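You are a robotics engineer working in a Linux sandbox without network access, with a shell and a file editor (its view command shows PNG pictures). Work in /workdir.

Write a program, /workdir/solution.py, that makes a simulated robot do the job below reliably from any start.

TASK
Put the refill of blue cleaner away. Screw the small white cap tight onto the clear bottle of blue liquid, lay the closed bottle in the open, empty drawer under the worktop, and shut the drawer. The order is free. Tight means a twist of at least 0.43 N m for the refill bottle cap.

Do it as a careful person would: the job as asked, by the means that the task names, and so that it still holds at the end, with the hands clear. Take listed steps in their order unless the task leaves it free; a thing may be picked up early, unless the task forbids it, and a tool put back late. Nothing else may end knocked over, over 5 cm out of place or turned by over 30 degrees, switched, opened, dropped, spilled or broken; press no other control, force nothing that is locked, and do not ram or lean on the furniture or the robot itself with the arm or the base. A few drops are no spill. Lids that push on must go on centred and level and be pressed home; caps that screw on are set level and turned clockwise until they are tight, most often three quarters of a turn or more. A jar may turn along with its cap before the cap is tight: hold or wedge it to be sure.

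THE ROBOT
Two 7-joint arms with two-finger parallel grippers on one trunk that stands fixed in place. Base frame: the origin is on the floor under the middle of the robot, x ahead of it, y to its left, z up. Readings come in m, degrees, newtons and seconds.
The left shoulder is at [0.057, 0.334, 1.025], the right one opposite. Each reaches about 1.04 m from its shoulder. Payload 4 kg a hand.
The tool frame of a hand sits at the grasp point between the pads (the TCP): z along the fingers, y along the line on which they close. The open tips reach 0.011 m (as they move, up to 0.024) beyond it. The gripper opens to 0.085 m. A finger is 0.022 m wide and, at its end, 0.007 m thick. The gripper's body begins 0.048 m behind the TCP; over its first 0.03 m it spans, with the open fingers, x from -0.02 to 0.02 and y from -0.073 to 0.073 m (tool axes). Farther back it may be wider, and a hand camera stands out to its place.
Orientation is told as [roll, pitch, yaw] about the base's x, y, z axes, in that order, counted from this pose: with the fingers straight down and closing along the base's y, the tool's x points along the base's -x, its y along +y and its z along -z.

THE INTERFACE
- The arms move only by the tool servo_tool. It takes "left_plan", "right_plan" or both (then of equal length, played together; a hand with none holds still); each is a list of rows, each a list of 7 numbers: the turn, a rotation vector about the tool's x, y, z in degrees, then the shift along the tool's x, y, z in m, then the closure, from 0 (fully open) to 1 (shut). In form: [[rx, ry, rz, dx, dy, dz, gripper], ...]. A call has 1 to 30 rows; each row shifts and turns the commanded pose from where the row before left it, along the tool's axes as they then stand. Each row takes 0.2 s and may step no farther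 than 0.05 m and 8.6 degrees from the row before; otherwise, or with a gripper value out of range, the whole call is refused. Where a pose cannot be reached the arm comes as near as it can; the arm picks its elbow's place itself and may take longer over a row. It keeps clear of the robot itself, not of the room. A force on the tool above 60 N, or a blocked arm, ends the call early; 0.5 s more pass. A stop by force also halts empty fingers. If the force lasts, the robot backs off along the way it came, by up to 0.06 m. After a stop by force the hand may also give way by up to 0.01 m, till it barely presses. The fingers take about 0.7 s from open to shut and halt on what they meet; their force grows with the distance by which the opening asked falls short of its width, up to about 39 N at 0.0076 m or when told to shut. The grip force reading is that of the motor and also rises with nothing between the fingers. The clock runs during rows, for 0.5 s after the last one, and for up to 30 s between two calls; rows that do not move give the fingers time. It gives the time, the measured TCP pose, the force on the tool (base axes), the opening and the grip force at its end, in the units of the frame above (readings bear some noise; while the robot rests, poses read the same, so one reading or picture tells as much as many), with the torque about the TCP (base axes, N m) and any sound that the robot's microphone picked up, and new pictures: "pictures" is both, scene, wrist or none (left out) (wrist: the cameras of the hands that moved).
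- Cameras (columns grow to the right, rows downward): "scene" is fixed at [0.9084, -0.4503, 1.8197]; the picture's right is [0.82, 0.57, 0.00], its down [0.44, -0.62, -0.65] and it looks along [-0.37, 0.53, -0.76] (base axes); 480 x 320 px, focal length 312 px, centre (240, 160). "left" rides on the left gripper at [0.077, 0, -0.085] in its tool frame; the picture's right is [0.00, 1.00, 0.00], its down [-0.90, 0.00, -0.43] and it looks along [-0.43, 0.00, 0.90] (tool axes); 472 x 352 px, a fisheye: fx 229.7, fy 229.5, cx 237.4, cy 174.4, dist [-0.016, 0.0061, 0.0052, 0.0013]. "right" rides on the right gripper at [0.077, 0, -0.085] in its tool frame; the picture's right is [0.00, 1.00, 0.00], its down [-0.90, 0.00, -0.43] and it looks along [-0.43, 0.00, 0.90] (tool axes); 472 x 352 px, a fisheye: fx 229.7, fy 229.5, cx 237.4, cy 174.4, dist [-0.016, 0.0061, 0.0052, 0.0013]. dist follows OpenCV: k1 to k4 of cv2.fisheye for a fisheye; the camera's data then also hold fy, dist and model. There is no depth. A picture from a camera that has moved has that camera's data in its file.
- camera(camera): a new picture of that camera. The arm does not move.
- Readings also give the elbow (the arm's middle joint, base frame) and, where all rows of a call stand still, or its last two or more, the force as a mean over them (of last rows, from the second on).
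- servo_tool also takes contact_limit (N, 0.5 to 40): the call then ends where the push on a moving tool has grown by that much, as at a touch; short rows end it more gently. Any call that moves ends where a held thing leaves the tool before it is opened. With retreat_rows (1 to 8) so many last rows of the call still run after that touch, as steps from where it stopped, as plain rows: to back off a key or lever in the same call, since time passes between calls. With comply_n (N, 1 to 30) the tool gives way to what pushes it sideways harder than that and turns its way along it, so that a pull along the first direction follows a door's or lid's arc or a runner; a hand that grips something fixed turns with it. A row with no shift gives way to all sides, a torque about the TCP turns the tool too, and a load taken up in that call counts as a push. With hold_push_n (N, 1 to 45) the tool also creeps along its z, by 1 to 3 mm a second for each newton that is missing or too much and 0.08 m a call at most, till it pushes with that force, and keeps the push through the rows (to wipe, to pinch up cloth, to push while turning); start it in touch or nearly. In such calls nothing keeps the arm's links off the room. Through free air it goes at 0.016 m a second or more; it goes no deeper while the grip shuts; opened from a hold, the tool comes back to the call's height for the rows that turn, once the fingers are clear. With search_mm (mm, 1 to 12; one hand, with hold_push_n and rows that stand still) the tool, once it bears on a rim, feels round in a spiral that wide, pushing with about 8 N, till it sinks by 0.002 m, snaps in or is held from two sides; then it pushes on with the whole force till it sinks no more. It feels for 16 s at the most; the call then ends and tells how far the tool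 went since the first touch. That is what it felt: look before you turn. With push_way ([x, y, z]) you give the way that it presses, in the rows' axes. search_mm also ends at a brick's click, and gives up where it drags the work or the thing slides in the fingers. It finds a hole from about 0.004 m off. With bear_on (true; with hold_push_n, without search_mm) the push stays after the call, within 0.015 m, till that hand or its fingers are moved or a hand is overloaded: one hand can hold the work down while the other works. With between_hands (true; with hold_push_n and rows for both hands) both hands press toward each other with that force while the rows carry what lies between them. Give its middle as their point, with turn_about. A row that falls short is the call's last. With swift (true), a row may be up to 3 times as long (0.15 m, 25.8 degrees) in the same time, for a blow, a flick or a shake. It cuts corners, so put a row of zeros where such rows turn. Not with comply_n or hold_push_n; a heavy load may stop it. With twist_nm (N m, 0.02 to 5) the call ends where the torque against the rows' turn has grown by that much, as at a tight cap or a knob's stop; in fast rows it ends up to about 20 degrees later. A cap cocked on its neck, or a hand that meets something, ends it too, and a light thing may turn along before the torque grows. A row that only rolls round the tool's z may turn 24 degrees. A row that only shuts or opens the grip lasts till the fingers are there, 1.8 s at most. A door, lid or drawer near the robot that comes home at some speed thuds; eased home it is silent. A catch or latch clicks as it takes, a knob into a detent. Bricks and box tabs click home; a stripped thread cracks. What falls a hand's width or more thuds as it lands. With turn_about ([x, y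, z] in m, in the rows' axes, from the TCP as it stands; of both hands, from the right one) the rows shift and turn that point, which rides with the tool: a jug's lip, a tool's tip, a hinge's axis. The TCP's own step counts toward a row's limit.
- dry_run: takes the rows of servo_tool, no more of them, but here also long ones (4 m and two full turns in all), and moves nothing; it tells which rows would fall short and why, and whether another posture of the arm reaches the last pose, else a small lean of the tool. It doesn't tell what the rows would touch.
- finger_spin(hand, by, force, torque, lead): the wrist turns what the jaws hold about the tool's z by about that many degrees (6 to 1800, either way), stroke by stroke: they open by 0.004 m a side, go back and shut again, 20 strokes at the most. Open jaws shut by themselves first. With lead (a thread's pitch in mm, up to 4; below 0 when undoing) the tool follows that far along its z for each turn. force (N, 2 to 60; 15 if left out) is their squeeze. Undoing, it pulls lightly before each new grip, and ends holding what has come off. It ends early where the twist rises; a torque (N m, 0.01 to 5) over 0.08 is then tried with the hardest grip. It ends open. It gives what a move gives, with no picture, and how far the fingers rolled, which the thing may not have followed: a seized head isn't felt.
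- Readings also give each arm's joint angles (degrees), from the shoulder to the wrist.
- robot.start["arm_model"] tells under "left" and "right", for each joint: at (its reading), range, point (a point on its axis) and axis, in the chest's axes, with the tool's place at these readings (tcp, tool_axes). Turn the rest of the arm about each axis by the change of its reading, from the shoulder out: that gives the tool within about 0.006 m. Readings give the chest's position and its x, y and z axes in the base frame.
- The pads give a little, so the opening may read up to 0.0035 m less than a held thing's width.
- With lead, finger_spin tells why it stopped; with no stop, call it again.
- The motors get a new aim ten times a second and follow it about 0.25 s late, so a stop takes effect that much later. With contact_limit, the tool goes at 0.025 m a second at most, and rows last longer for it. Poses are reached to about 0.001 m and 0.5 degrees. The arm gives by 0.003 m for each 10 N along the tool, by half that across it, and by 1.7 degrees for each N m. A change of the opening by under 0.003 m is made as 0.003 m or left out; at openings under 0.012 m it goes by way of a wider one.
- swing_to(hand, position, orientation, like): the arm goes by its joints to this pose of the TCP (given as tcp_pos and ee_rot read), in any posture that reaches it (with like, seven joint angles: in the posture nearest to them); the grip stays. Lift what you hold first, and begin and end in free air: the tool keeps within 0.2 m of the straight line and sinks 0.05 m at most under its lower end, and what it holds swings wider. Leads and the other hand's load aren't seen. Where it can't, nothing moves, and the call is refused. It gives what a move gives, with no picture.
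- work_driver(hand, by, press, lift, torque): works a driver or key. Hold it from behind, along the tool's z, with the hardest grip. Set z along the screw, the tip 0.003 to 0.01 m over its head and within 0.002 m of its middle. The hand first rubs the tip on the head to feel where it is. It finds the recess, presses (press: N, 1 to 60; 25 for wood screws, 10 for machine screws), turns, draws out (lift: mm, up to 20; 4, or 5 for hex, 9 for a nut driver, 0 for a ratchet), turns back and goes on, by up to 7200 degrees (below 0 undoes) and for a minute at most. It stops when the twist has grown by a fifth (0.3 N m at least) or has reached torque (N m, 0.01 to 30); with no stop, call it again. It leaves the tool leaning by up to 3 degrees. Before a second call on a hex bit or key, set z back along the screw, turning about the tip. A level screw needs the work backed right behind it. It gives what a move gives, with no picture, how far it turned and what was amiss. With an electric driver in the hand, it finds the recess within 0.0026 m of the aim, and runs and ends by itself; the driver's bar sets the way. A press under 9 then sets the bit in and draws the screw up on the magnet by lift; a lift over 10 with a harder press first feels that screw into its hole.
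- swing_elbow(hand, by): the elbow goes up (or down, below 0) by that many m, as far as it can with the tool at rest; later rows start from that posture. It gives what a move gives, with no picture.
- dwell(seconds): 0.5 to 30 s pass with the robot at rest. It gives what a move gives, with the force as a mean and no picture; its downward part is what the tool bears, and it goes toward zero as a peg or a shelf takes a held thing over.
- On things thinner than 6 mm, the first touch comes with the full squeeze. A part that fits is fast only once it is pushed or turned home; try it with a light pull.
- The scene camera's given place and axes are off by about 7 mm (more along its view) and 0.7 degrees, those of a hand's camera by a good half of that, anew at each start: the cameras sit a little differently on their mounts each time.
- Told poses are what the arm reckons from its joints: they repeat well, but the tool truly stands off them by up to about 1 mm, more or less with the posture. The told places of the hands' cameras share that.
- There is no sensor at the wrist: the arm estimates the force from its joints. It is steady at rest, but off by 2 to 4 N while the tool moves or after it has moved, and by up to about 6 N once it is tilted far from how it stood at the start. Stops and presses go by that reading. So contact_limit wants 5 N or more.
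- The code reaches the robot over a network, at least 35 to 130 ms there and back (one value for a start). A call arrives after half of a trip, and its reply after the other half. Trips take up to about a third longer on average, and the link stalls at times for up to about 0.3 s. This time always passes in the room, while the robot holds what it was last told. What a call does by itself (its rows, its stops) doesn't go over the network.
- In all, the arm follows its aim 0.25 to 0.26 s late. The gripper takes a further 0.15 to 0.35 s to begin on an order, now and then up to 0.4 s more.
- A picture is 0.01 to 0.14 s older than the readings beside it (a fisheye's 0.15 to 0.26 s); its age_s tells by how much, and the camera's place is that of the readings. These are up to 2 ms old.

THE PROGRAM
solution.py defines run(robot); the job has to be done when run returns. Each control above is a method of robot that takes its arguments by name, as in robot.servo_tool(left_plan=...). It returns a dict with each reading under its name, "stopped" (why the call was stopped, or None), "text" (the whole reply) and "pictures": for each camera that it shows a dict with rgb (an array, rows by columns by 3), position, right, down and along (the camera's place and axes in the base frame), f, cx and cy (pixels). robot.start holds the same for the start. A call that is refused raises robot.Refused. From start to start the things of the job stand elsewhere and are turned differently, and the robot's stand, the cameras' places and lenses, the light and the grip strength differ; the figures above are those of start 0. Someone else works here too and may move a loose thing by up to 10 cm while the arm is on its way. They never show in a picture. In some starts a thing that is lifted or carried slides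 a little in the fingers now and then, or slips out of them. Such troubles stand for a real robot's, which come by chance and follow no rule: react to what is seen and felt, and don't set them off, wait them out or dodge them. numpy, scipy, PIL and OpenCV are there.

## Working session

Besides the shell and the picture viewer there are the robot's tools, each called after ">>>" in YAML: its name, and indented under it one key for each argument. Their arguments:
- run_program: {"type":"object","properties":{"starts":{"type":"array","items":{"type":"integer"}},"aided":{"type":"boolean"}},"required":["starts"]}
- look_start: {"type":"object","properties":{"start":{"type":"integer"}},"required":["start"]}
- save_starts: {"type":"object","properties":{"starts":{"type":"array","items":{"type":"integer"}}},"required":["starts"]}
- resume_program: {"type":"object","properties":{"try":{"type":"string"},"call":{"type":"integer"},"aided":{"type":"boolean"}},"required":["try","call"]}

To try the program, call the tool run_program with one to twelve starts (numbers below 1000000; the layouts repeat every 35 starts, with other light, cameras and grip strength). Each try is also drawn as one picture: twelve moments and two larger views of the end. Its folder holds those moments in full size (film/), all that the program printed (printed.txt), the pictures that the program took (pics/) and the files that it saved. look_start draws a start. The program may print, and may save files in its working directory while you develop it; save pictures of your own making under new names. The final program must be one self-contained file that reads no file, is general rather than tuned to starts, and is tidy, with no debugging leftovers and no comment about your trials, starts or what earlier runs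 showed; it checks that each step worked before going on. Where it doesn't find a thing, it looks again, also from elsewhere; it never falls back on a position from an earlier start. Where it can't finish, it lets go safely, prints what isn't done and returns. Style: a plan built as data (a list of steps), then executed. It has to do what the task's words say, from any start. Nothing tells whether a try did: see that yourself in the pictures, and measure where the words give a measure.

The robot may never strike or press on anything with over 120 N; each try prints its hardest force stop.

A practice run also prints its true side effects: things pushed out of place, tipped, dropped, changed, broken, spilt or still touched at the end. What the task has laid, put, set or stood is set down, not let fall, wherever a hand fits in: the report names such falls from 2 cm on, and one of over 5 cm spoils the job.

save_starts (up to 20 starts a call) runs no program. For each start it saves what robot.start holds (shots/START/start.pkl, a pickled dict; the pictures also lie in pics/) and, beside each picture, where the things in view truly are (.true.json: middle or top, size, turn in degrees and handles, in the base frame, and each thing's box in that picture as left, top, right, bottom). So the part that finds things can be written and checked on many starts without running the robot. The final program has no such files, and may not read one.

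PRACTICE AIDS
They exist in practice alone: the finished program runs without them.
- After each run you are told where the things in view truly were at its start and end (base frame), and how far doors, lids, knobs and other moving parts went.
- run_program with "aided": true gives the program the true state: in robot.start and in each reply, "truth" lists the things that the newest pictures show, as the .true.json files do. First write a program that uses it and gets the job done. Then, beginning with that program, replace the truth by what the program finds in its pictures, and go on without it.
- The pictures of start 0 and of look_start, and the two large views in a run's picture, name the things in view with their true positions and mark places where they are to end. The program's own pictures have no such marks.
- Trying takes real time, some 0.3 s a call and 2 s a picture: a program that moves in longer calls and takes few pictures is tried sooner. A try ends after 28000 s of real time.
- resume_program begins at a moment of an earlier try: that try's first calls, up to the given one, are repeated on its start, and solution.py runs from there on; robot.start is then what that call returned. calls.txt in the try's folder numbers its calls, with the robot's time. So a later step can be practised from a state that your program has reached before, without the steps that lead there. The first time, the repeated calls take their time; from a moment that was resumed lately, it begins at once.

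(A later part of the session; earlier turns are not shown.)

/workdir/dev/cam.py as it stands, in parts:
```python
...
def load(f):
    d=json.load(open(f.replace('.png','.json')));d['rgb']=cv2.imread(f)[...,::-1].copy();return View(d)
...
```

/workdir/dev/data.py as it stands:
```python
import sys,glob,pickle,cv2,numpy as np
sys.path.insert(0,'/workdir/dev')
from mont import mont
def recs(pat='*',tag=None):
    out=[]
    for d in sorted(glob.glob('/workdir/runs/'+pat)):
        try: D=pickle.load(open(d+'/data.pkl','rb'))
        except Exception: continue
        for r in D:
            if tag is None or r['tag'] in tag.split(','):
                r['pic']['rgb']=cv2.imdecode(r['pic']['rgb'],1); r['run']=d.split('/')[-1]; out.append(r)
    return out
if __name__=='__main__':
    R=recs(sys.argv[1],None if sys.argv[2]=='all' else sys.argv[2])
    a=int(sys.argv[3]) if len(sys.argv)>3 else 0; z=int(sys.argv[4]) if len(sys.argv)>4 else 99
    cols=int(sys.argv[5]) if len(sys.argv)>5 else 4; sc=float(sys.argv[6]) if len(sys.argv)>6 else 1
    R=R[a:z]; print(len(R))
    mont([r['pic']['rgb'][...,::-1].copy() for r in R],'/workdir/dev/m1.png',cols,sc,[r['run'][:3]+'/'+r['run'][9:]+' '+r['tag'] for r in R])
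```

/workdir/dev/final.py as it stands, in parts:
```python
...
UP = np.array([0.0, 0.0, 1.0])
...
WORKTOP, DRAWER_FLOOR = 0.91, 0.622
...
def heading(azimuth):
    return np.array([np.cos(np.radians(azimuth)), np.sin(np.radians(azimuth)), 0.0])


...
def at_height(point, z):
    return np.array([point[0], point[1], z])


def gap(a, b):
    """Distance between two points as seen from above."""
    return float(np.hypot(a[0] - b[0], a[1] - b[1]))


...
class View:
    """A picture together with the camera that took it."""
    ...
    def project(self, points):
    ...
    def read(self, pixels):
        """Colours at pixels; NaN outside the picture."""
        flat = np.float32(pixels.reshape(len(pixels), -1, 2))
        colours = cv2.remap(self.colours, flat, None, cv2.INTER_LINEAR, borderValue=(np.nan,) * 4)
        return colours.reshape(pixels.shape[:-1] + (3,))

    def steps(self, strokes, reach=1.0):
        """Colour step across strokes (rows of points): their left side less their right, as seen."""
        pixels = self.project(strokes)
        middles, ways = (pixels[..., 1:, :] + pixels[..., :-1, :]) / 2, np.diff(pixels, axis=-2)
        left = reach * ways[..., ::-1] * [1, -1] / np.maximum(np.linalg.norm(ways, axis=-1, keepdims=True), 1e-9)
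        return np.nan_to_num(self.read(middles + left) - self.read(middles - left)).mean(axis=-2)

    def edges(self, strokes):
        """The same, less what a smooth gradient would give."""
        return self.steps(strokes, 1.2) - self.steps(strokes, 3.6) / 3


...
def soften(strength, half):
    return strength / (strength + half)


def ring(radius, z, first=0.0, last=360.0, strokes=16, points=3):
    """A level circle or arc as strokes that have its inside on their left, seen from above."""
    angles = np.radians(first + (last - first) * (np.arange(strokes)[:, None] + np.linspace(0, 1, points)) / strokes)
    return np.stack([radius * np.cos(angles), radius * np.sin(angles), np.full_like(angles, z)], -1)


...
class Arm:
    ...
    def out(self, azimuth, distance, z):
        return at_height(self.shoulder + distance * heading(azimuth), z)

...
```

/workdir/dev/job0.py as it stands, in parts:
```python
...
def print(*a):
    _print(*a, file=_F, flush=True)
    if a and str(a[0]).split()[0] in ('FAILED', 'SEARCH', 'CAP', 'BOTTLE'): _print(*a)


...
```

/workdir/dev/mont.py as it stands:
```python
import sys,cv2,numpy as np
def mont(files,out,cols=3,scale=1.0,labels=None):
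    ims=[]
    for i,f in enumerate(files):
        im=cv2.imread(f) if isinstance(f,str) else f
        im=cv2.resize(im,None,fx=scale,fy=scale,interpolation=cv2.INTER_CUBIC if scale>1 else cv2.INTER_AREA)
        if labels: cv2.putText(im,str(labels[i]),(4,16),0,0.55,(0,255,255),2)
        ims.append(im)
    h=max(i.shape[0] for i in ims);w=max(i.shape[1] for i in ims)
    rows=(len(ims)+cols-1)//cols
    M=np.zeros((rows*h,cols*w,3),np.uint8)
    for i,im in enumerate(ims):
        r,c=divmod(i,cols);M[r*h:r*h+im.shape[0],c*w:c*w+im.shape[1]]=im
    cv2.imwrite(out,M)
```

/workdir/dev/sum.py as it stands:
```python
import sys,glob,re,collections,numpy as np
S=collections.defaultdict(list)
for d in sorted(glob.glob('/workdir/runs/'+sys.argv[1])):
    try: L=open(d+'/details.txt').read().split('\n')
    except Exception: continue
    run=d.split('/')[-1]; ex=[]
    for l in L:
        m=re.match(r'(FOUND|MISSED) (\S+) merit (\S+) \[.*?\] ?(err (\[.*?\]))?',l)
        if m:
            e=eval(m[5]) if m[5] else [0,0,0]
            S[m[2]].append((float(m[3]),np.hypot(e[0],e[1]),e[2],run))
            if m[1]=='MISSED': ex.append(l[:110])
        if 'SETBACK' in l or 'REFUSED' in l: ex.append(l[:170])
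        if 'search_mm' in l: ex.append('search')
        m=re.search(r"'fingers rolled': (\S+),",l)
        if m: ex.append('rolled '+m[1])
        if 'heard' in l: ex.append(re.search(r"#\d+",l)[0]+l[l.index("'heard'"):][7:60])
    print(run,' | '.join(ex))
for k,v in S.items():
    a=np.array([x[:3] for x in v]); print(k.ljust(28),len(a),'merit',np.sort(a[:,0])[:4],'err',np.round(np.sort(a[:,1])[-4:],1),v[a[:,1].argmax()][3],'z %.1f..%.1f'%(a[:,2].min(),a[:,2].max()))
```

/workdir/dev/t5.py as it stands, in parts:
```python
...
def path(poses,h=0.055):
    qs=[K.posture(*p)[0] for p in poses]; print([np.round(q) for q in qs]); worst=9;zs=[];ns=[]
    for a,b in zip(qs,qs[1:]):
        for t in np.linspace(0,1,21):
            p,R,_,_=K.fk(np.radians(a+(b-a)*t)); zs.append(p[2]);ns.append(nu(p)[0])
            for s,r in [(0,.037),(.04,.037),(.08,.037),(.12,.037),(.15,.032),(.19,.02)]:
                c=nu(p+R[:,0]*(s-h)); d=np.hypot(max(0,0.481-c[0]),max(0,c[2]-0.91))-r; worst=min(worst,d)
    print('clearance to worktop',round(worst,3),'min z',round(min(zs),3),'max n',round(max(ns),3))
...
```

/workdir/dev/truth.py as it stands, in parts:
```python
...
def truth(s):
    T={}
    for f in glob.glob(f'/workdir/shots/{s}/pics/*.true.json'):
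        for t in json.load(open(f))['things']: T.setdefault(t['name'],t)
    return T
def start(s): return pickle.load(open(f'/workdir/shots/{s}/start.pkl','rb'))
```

>>> resume_program:
  try: "018_start50"
  call: 61
  aided: true

```text
start 50: the program ran to its end; ended at 231 s after 14 calls; force stops 0; side effects: refill bottle is still touched; picture: runs/031_start50/film.png
truly, at the start (base frame, m): refill bottle middle [0.863, -0.132, 1.006], turned -14.0 degrees; second sink unit drawer inside top [0.669, -0.116, 0.622], turned -45.0 degrees; second sink unit drawer middle [0.623, -0.162, 0.643], slid to 0.4 (shut 0.0, open 0.475)
truly, at the end (base frame, m): refill bottle middle [0.593, 0.205, 1.058], turned 44.0 degrees; second sink unit drawer inside top [0.669, -0.116, 0.622], turned -45.0 degrees; second sink unit drawer middle [0.623, -0.162, 0.643], slid to 0.4 (shut 0.0, open 0.475); refill bottle cap middle [0.657, 0.139, 1.058], turned 44.0 degrees; tea mug middle [0.501, 0.387, 0.957], turned -125.0 degrees; nail brush middle [0.798, 0.288, 0.927], turned 25.0 degrees; soap pump middle [0.578, 0.551, 1.045], slid to -0.0 (shut 0.0, open 0.013); top sink unit drawer middle [0.906, 0.121, 0.788], slid to 0.0 (shut 0.0, open 0.475); funnel middle [0.883, 0.5, 0.972], turned -45.0 degrees
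truly, parts that move: second sink unit drawer slides from 0 (shut) to 475 (open) mm: 400 at the start, 400 to 400 on the way, 400 at the end; soap pump slides from 0 (shut) to 13 (open) mm: -0 at the start, -0 to -0 on the way, -0 at the end; top sink unit drawer slides from 0 (shut) to 475 (open) mm: 0 at the start, 0 to 0 on the way, 0 at the end
(18.0, 52.0)
[0.0, 0.03, 0.96] [-0.61, 0.07, -0.9]
(18.0, 46.0)
[{'name': 'refill bottle', 'centre': [0.593, 0.205, 1.058], 'size': [0.074, 0.072, 0.192], 'yaw': 44.0, 'tilt': 90, 'foot_top_z': [1.009, 1.107]}, {'name': 'refill bottle cap', 'centre': [0.657, 0.139, 1.058], 'size': [0.039, 0.039, 0.016], 'yaw': 44.0, 'tilt': 90, 'foot_top_z': [1.038, 1.078]}]
```

```bash
cd /workdir; python -c "
import pickle,glob
s=pickle.load(open(sorted(glob.glob('shots/*/start.pkl'))[0],'rb'))
print(s['arm_model']['left']['range'])
"; python dev/sum.py '018*' | head -60; python dev/data.py '018_start49' all 0 16 4 0.7
```

```text
[[-175.0, 175.0], [-126.0, 126.0], [-175.0, 175.0], [2.0, 145.0], [-175.0, 175.0], [-117.0, 117.0], [-175.0, 175.0]]
018_start42 rolled 351.0 | #98: 'click'}
018_start46 MISSED take_cap/find_cap merit 0.28 [566.0, 187.0, 910.0]  | SETBACK take_cap Setback('the cap is not to be seen where it was looked for') | rolled 322.0 | #106: 'click'}
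018_start47 search | rolled 351.0 | #98: 'click'}
018_start48 rolled 345.0 | #85: 'click'}
018_start49 MISSED take_cap/find_cap merit 0.17 [886.0, -58.0, 910.0]  | SETBACK take_cap Setback('the cap is not to be seen where it was looked for') | MISSED take_cap/find_cap merit 0.20 [929.0, -129.0, 910.0]  | SETBACK take_cap Setback('the cap is not to be seen where it was looked for') | MISSED take_cap/find_cap merit 0.10 [422.0, 439.0, 910.0]  | SETBACK take_cap Setback('the cap is not to be seen where it was looked for') | MISSED take_cap/find_cap merit 0.29 [580.0, 508.0, 910.0]  | SETBACK take_cap Setback('the cap is not to be seen where it was looked for') | MISSED take_cap/find_cap merit 0.19 [524.0, 388.0, 910.0]  | SETBACK take_cap Setback('the cap is not to be seen where it was looked for')
018_start50 search | rolled 342.0 | #98: 'click'}
018_start51 rolled 341.0 | #97: 'click'}
018_start52 rolled 322.0 | #97: 'click'}
018_start54 search | rolled 336.0 | #98: 'click'}
018_start77 SETBACK take_cap Setback('the bottle has come in the way') | SETBACK take_cap Setback('the bottle stood too close to the cap') | rolled 336.0 | #145: 'click'}
survey/find_edge             10 merit [0.39 0.47 0.49 0.5 ] err [0. 0. 0. 0.] 018_start42 z 0.0..0.0
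survey/find_drawer           10 merit [0.73 0.74 0.76 0.77] err [0. 0. 0. 0.] 018_start42 z 0.0..0.0
sight_bottle/find_bottle     74 merit [0.51 0.59 0.86 0.93] err [0. 0. 0. 0.] 018_start42 z 0.0..0.0
take_cap/find_cap            48 merit [0.1  0.17 0.19 0.2 ] err [0. 0. 0. 0.] 018_start42 z 0.0..0.0
grasp_bottle/fit_bottle      54 merit [0.55 0.57 0.58 0.58] err [0. 0. 0. 0.] 018_start42 z 0.0..0.0
held_cap/fit_cap             27 merit [0.58 0.58 0.6  0.61] err [0. 0. 0. 0.] 018_start42 z 0.0..0.0
tighten_cap/fit_cap          9 merit [0.63 0.64 0.65 0.68] err [0. 0. 0. 0.] 018_start42 z 0.0..0.0
16
```

View /workdir/dev/m1.png

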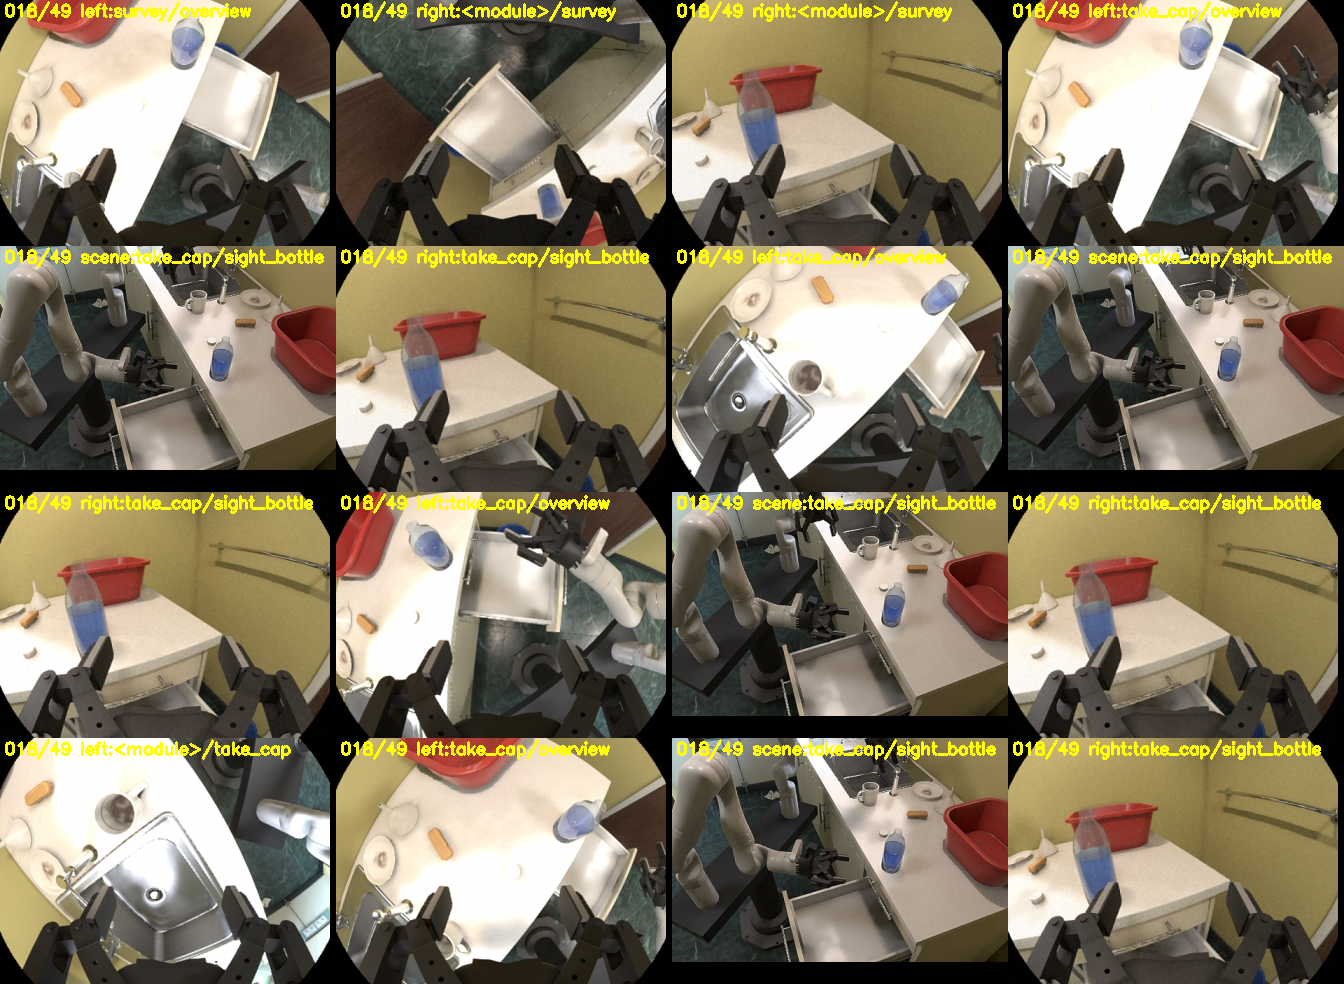

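```bash
cd /workdir; python - <<'E'
import sys; sys.path.insert(0,'dev')
import glob,pickle,collections
for d in sorted(glob.glob('runs/*')):
    try: D=pickle.load(open(d+'/data.pkl','rb'))
    except Exception: continue
    if d[5:8] in ('011','012','016','017','018'):
        print(d, [ (r['tag']) for r in D][:9] if d.endswith(('42','t0','t5')) else len(D), 'refill bottle cap' in D[-1]['T'])
E
ls shots | tr '\n' ' '; cat dev/t20.py | head -60
```

```text
runs/011_start0 ['overview', 'stage', 'scene', 'cap_high', 'stage2', 'cap_110', 'cap_60', 'cap_gripped', 'cap_lifted'] True
runs/011_start15 42 True
runs/012_start11 22 True
runs/012_start12 22 True
runs/012_start13 22 True
runs/012_start17 13 True
runs/012_start2 22 True
runs/012_start3 22 True
runs/012_start4 13 True
runs/012_start5 ['overview', 'stage', 'cap_high', 'stage2', 'cap_110', 'cap_60', 'cap_gripped', 'stage3', 'bottle_140'] True
runs/012_start6 22 True
runs/012_start7 22 True
runs/012_start8 22 True
runs/012_start9 22 True
runs/016_start11 36 True
runs/016_start13 29 True
runs/016_start17 33 True
runs/017_start35 32 True
runs/017_start36 32 True
runs/017_start37 32 True
runs/017_start38 32 True
runs/017_start39 32 True
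runs/017_start40 42 True
runs/017_start41 32 True
runs/017_start42 ['left:survey/overview', 'right:<module>/survey', 'right:<module>/survey', 'left:take_cap/overview', 'scene:take_cap/sight_bottle', 'right:take_cap/sight_bottle', 'left:<module>/take_cap', 'scene:take_cap/sight_bottle', 'right:take_cap/sight_bottle'] True
runs/017_start43 33 True
runs/017_start44 32 True
runs/017_start45 32 True
runs/017_start53 32 True
runs/018_start42 ['left:survey/overview', 'right:<module>/survey', 'right:<module>/survey', 'left:take_cap/overview', 'scene:take_cap/sight_bottle', 'right:take_cap/sight_bottle', 'left:<module>/take_cap', 'scene:take_cap/sight_bottle', 'right:take_cap/sight_bottle'] False
runs/018_start46 35 False
runs/018_start47 32 False
runs/018_start48 28 False
runs/018_start49 19 False
runs/018_start50 32 False
runs/018_start51 32 False
runs/018_start52 32 False
runs/018_start54 32 False
runs/018_start77 51 False
0 1 10 11 12 13 14 15 16 17 18 19 2 3 4 5 6 7 8 9 import sys;sys.path.insert(0,'/workdir/dev')
import final as F
from final import *;from data import *;from truth import *
R=recs('01[1267]*')
for run in sorted(set(r['run'] for r in R)):
    rs=[r for r in R if r['run']==run]; T0=truth(int(run.split('start')[1])%35); out=''
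    for name in('refill bottle cap','refill bottle','tea mug','nail brush'):
        seq=[tuple(T0[name]['centre'])] if name in T0 else []
        for r in rs:
            if name in r['T']:
                c=tuple(r['T'][name]['centre'])
                if not seq or np.linalg.norm(np.subtract(c,seq[-1]))>.008: seq.append(c)
        out+=' | '+name[-5:]+' '+' '.join(str(x) for x in seq[:2 if name!='refill bottle cap' else 2]) if len(seq)>1 else ''
    print(run,out.replace(', ',','))
F.found=lambda t,l,p,m:(p,m)
N,U=heading(45),heading(-45)
rim,inside=ring(CAP_RADIUS,CAP_HEIGHT),ring(.55*CAP_RADIUS,CAP_HEIGHT,strokes=8)
FE=[]
for r in R:
    if r['tag'] in('overview','left:take_cap/overview'):
        v=View(r['pic']);c=at_height(r['T']['refill bottle cap']['centre'],WORKTOP);o=np.array(r['T']['second sink unit drawer']['centre'])+.155*N
        n,u=np.meshgrid(np.arange(-.01,.37,.002),np.arange(-.6,.3,.002));P=at_height(o,WORKTOP)+n.reshape(-1,1)*N+u.reshape(-1,1)*U
        sh=np.concatenate([v.edges(p[:,None,None]+rim).mean(-1) for p in np.array_split(P,50)])
        pa=np.concatenate([soften(np.linalg.norm(v.steps(p[:,None,None]+inside,1.2),axis=-1),12).mean(-1) for p in np.array_split(P,50)])
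        FE.append((np.linalg.norm(P-c,axis=1),sh,pa))
for neg,w in((.3,1),(.6,1),(.6,.75),(1,1)):
    T=[];Fa=[]
    for d,sh,pa in FE:
        m=np.sort(soften(np.maximum(sh,-neg*sh),5.))[:,:8].mean(-1)-w*pa
        T.append(m[d<.015].max());Fa.append(m[d>.03].max())
    print(neg,w,np.round(np.sort(T)[:4],2),np.round(np.sort(Fa)[-5:],2),'margin',np.round(np.sort(np.subtract(T,Fa))[:3],2))
```

```bash
cd /workdir; cat > dev/trip.py <<'E'
import sys,re;sys.path.insert(0,'/workdir/dev')
from final import *;from data import *;from truth import *
def triples(pat):
    R=recs(pat); out=[]
    for i,r in enumerate(R):
        if r['tag']=='left:take_cap/overview' and R[i+1]['cam']=='scene':
            run=r['run']; T0=truth(int(run.split('start')[1])%35)
            if 'refill bottle cap' in R[i+2]['T']: c=R[i+2]['T']['refill bottle cap']['centre']
            else:
                c=T0.get('refill bottle cap',{}).get('centre')
                L=re.findall(r'FOUND take_cap/find_cap merit \S+ \[(\S+), (\S+),',open('/workdir/runs/'+run+'/details.txt').read())
                if len(L)>=4:
                    h=[float(x)/1000 for x in L[-1]]
                    if c is None or gap(c,h)>.01: print(run,'layout',c,'hover',h); c=h
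            o=np.array(T0['second sink unit drawer']['centre'])+.155*heading(45)
            V=[View(x['pic'],x['axes']@x['err'] if x['cam']!='scene' else 0.) for x in R[i:i+3]]
            out.append(dict(run=run,n=r['n'],V=V,pics=[x['pic']['rgb'] for x in R[i:i+3]],c=at_height(c,WORKTOP),o=at_height(o,WORKTOP)))
    return out
if __name__=='__main__':
    D=triples(sys.argv[1]); ims=[];lab=[]
    for d in D:
        for v,im in zip(d['V'],d['pics']):
            p=v.project(d['c']+.008*UP); ims.append(cv2.resize(cv2.getRectSubPix(im,(44,44),tuple(map(float,p))),(110,110),interpolation=cv2.INTER_CUBIC)[...,::-1].copy()); lab.append(d['run'][9:] if v is d['V'][0] else '')
    mont(ims,'/workdir/dev/m1.png',12,1,lab); print(len(D))
E
python dev/trip.py '01[678]*'
```

```text
018_start42 layout None hover [0.641, 0.168]
018_start52 layout None hover [0.728, 0.205]
018_start77 layout None hover [0.639, 0.166]
018_start77 layout None hover [0.639, 0.166]
018_start77 layout None hover [0.639, 0.166]
34
```

View /workdir/dev/m1.png

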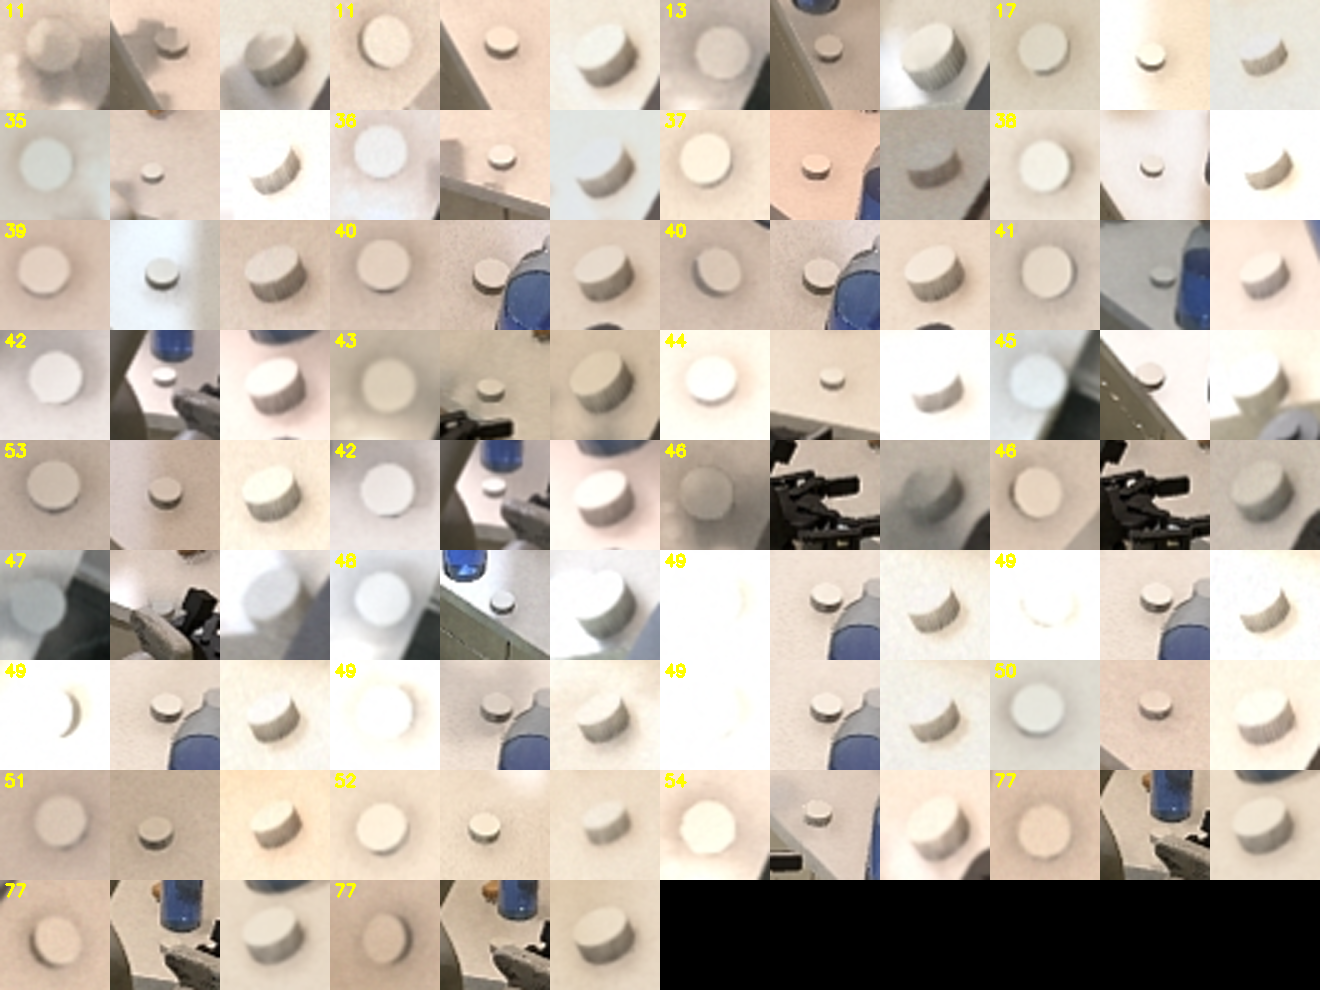

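```bash
cd /workdir; nproc; cat > dev/t21.py <<'E'
import sys;sys.path.insert(0,'/workdir/dev')
from trip import *
import pickle,time
from multiprocessing import Pool
N,U=heading(45),heading(-45)
rim,inside=ring(CAP_RADIUS,CAP_HEIGHT),ring(.55*CAP_RADIUS,CAP_HEIGHT,strokes=8)
upper,lower=ring(CAP_RADIUS,CAP_HEIGHT,-60,60,4),ring(CAP_RADIUS,0,-60,60,4)
G=0.002
def facing(view,places,strokes):
    t=(view.eye-places)*[1,1,0]; t/=np.linalg.norm(t,axis=-1,keepdims=True)
    fr=np.stack([t,np.cross(UP,t),np.broadcast_to(UP,t.shape)],1)
    return places[:,None,None]+strokes@fr[:,None]
def feats(v,p):
    sh=v.edges(facing(v,p,rim)).mean(-1)
    pa=soften(np.linalg.norm(v.steps(p[:,None,None]+inside,1.2),axis=-1),12).mean(-1)
    up=v.steps(facing(v,p,upper),1.2).mean(-1); lo=v.steps(facing(v,p,lower),1.2).mean(-1)
    rd=lambda s:np.nan_to_num(v.read(v.project(facing(v,p,s)))[:,:,0])
    wall=rd(ring(CAP_RADIUS,CAP_HEIGHT/2,-50,75,5,1)); top=rd(ring(.45*CAP_RADIUS,CAP_HEIGHT,0,360,6,1))
    g=ring(CAP_RADIUS+.012,0,0,360,12,1); g[...,2]=np.where(g[...,0]<-.001,CAP_HEIGHT,0); gr=rd(g)
    return dict(sh=sh,pa=pa,up=up,lo=lo,wall=wall,top=top,gr=gr)
def one(d):
    n,u=np.meshgrid(np.arange(-.01,.37,G),np.arange(-.6,.3,G));P=d['o']+n.reshape(-1,1)*N+u.reshape(-1,1)*U
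    out=[]
    for v in d['V']:
        fs=[feats(v,p) for p in np.array_split(P,50)]
        out.append({k:np.float16(np.concatenate([f[k] for f in fs])) for k in fs[0]})
    return dict(run=d['run'],n=d['n'],shape=n.shape,dist=np.linalg.norm(P-d['c'],axis=1).reshape(n.shape),F=out,n_=n,u_=u)
if __name__=='__main__':
    cv2.setNumThreads(1)
    D=triples(sys.argv[1])
    with Pool(4) as p: R=p.map(one,D)
    pickle.dump(R,open('/tmp/feat.pkl','wb'))
E
time OMP_NUM_THREADS=1 python dev/t21.py '01[678]*'; ls -la /tmp/feat.pkl; free -g
```

```text
2
018_start42 layout None hover [0.641, 0.168]
018_start52 layout None hover [0.728, 0.205]
018_start77 layout None hover [0.639, 0.166]
018_start77 layout None hover [0.639, 0.166]
018_start77 layout None hover [0.639, 0.166]
-rw-r--r-- 1 agent agent 1709363933 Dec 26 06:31 /tmp/feat.pkl
               total        used        free      shared  buff/cache   available
Mem:               3           0           3           0           0           3
Swap:              0           0           0
real	1m36.779s
user	3m1.317s
sys	0m6.012s
```

```bash
cd /workdir; cat > dev/t22.py <<'E'
import sys;sys.path.insert(0,'/workdir/dev')
from final import *
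import pickle
R=pickle.load(open('/tmp/feat.pkl','rb'))
def disc(f): sh=np.float32(f['sh']); return np.sort(soften(np.maximum(sh,-.6*sh),5.))[:,:8].mean(-1)-f['pa']
def w1(f):
    up,lo=np.float32(f['up']),np.float32(f['lo'])
    s=np.sort(soften(np.maximum(np.hstack([up,-lo]),0),8.))[:,:4].mean(-1)
    gr=np.float32(f['gr']).mean(-1); top=np.float32(f['top']).mean(-1)
    return s
def w2(f):
    wall,top,gr=(np.float32(f[k]) for k in('wall','top','gr'))
    light=np.concatenate([top,gr],1); 
    w=wall.mean(-1); l=light.mean(-1)
    c=np.minimum(top.mean((1,2)),np.median(gr.mean(-1),1))-np.sort(w)[:,:4].mean(-1)
    noise=np.sqrt((top.var(1).sum(-1)+gr.var(1).sum(-1)+wall.var(1).sum(-1)*.5)/3)
    return np.maximum(c,0)/(np.maximum(c,0)+noise+6)
def w3(f):
    wall,top,gr=(np.float32(f[k]) for k in('wall','top','gr'))
    light=np.concatenate([top,gr],1).mean(-1)
    c=np.sort(light)[:,1]-np.median(wall.mean(-1),1)
    return soften(np.maximum(c,0),15)
def w4(f):
    wall,top,gr=(np.float32(f[k]) for k in('wall','top','gr'))
    light=np.concatenate([top,gr],1).mean(-1)
    c=np.maximum(light.mean(1)-np.median(wall.mean(-1),1),0)
    return c/(c+3*light.std(1)+8)
out={}
for name,fn in dict(disc=disc,w1=w1,w2=w2,w3=w3,w4=w4).items():
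    M=[[np.float32(fn(f)).reshape(r['shape']) for f in r['F']] for r in R]; out[name]=M
    for k,cam in enumerate(('left','scene','right')):
        T=np.array([m[k][r['dist']<.022].max() for m,r in zip(M,R)]);Fa=np.array([m[k][r['dist']>.045].max() for m,r in zip(M,R)])
        print(name,cam,'T',np.round(np.percentile(T,[0,10,25,50]),2),'F',np.round(np.percentile(Fa,[50,90,100]),2),'wins',(T>Fa).sum())
pickle.dump((out,[dict(run=r['run'],dist=r['dist'],n=r['n_'],u=r['u_']) for r in R]),open('/tmp/maps.pkl','wb'))
E
time python dev/t22.py
```

```text
disc left T [0.   0.08 0.46 0.56] F [0.16 0.29 0.44] wins 29
disc scene T [-0.12 -0.06  0.02  0.15] F [0.26 0.32 0.37] wins 14
disc right T [-0.02 -0.02  0.02  0.19] F [0.1  0.16 0.19] wins 20
w1 left T [0.   0.04 0.07 0.51] F [0.83 0.89 0.9 ] wins 5
w1 scene T [0.14 0.26 0.84 0.89] F [0.85 0.89 0.9 ] wins 24
w1 right T [0.09 0.8  0.84 0.86] F [0.66 0.72 0.81] wins 32
w2 left T [0.02 0.25 0.39 0.64] F [0.74 0.8  0.87] wins 10
w2 scene T [0.08 0.21 0.65 0.76] F [0.66 0.73 0.78] wins 22
w2 right T [0.52 0.73 0.82 0.87] F [0.62 0.66 0.66] wins 33
w3 left T [0.   0.   0.12 0.53] F [0.83 0.89 0.89] wins 2
w3 scene T [0.   0.   0.54 0.82] F [0.74 0.81 0.85] wins 23
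w3 right T [0.   0.79 0.83 0.85] F [0.73 0.79 0.82] wins 32
w4 left T [0.05 0.19 0.29 0.43] F [0.6  0.69 0.82] wins 6
w4 scene T [0.   0.23 0.46 0.65] F [0.47 0.61 0.64] wins 24
w4 right T [0.29 0.55 0.72 0.79] F [0.46 0.52 0.56] wins 32
real	0m31.991s
user	0m29.517s
sys	0m2.533s
```

```bash
cd /workdir; cat > dev/t23.py <<'E'
import pickle,cv2,numpy as np
out,R=pickle.load(open('/tmp/maps.pkl','rb'))
def dil(m,r): return cv2.dilate(np.maximum(m,0),cv2.getStructuringElement(cv2.MORPH_ELLIPSE,(2*r+1,2*r+1)))
for w in('w2','w4'):
  for wl,ws,wr,rl,rs,rr in((1,0,1,5,5,5),(1,.5,1,5,5,5),(1,1,1,5,5,5),(1,1,1,8,8,8),(1,.5,1,3,8,6),(1.5,.5,1,3,8,6),(1,.5,1,7,7,7)):
    T=[];F=[];E=[]
    for i,r in enumerate(R):
        m=wl*dil(out['disc'][i][0],rl)+ws*dil(out[w][i][1],rs)+wr*dil(out[w][i][2],rr); m=cv2.GaussianBlur(m,(0,0),2)
        T.append(m[r['dist']<.025].max());F.append(m[r['dist']>.05].max());E.append(r['dist'].flat[m.argmax()])
    T,F=np.array(T),np.array(F);k=np.argsort(T-F)[:3]
    print(w,wl,ws,wr,rl,rs,rr,'T',np.round(np.sort(T)[:3],2),'F',np.round(np.sort(F)[-3:],2),'margin',np.round((T-F)[k],2),[R[j]['run'][9:] for j in k],'err',np.round(np.sort(E)[-3:]*1000))
E
python dev/t23.py
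```

```text
w2 1 0 1 5 5 5 T [0.86 0.87 0.88] F [0.67 0.67 0.7 ] margin [0.22 0.22 0.23] ['49', '49', '47'] err [ 7.  8. 11.]
w2 1 0.5 1 5 5 5 T [0.94 1.01 1.03] F [0.91 0.92 0.93] margin [0.07 0.09 0.19] ['46', '47', '11'] err [ 9. 10. 13.]
w2 1 1 1 5 5 5 T [1.01 1.19 1.3 ] F [1.2  1.25 1.26] margin [-0.16 -0.06  0.16] ['46', '47', '11'] err [ 16. 105. 200.]
w2 1 1 1 8 8 8 T [1.28 1.34 1.49] F [1.27 1.28 1.28] margin [0.05 0.06 0.26] ['47', '46', '11'] err [19. 19. 20.]
w2 1 0.5 1 3 8 6 T [0.96 1.02 1.08] F [0.93 0.93 0.94] margin [0.07 0.1  0.24] ['46', '47', '11'] err [ 9. 10. 12.]
w2 1.5 0.5 1 3 8 6 T [1.05 1.12 1.18] F [0.95 0.96 0.98] margin [0.16 0.22 0.28] ['46', '47', '11'] err [ 9. 10. 12.]
w2 1 0.5 1 7 7 7 T [1.05 1.08 1.15] F [0.94 0.94 0.95] margin [0.13 0.15 0.23] ['47', '46', '11'] err [14. 16. 17.]
w4 1 0 1 5 5 5 T [0.62 0.72 0.76] F [0.56 0.56 0.57] margin [0.14 0.25 0.32] ['47', '11', '46'] err [ 8.  9. 10.]
w4 1 0.5 1 5 5 5 T [0.67 0.81 0.83] F [0.72 0.73 0.76] margin [-0.05  0.21  0.23] ['47', '11', '46'] err [ 10.  10. 199.]
w4 1 1 1 5 5 5 T [0.75 0.93 0.99] F [0.95 0.96 0.98] margin [-0.23  0.15  0.21] ['47', '46', '11'] err [ 12.  12. 197.]
w4 1 1 1 8 8 8 T [0.87 1.03 1.18] F [0.97 0.98 0.99] margin [-0.12  0.22  0.3 ] ['47', '46', '11'] err [ 14.  14. 198.]
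w4 1 0.5 1 3 8 6 T [0.67 0.83 0.86] F [0.71 0.72 0.75] margin [-0.05  0.22  0.24] ['47', '46', '11'] err [  9.   9. 200.]
w4 1.5 0.5 1 3 8 6 T [0.83 0.91 0.93] F [0.76 0.76 0.83] margin [0.07 0.29 0.32] ['47', '11', '46'] err [ 9.  9. 10.]
w4 1 0.5 1 7 7 7 T [0.74 0.88 0.93] F [0.74 0.74 0.78] margin [0.   0.26 0.28] ['47', '46', '11'] err [10. 12. 12.]
```

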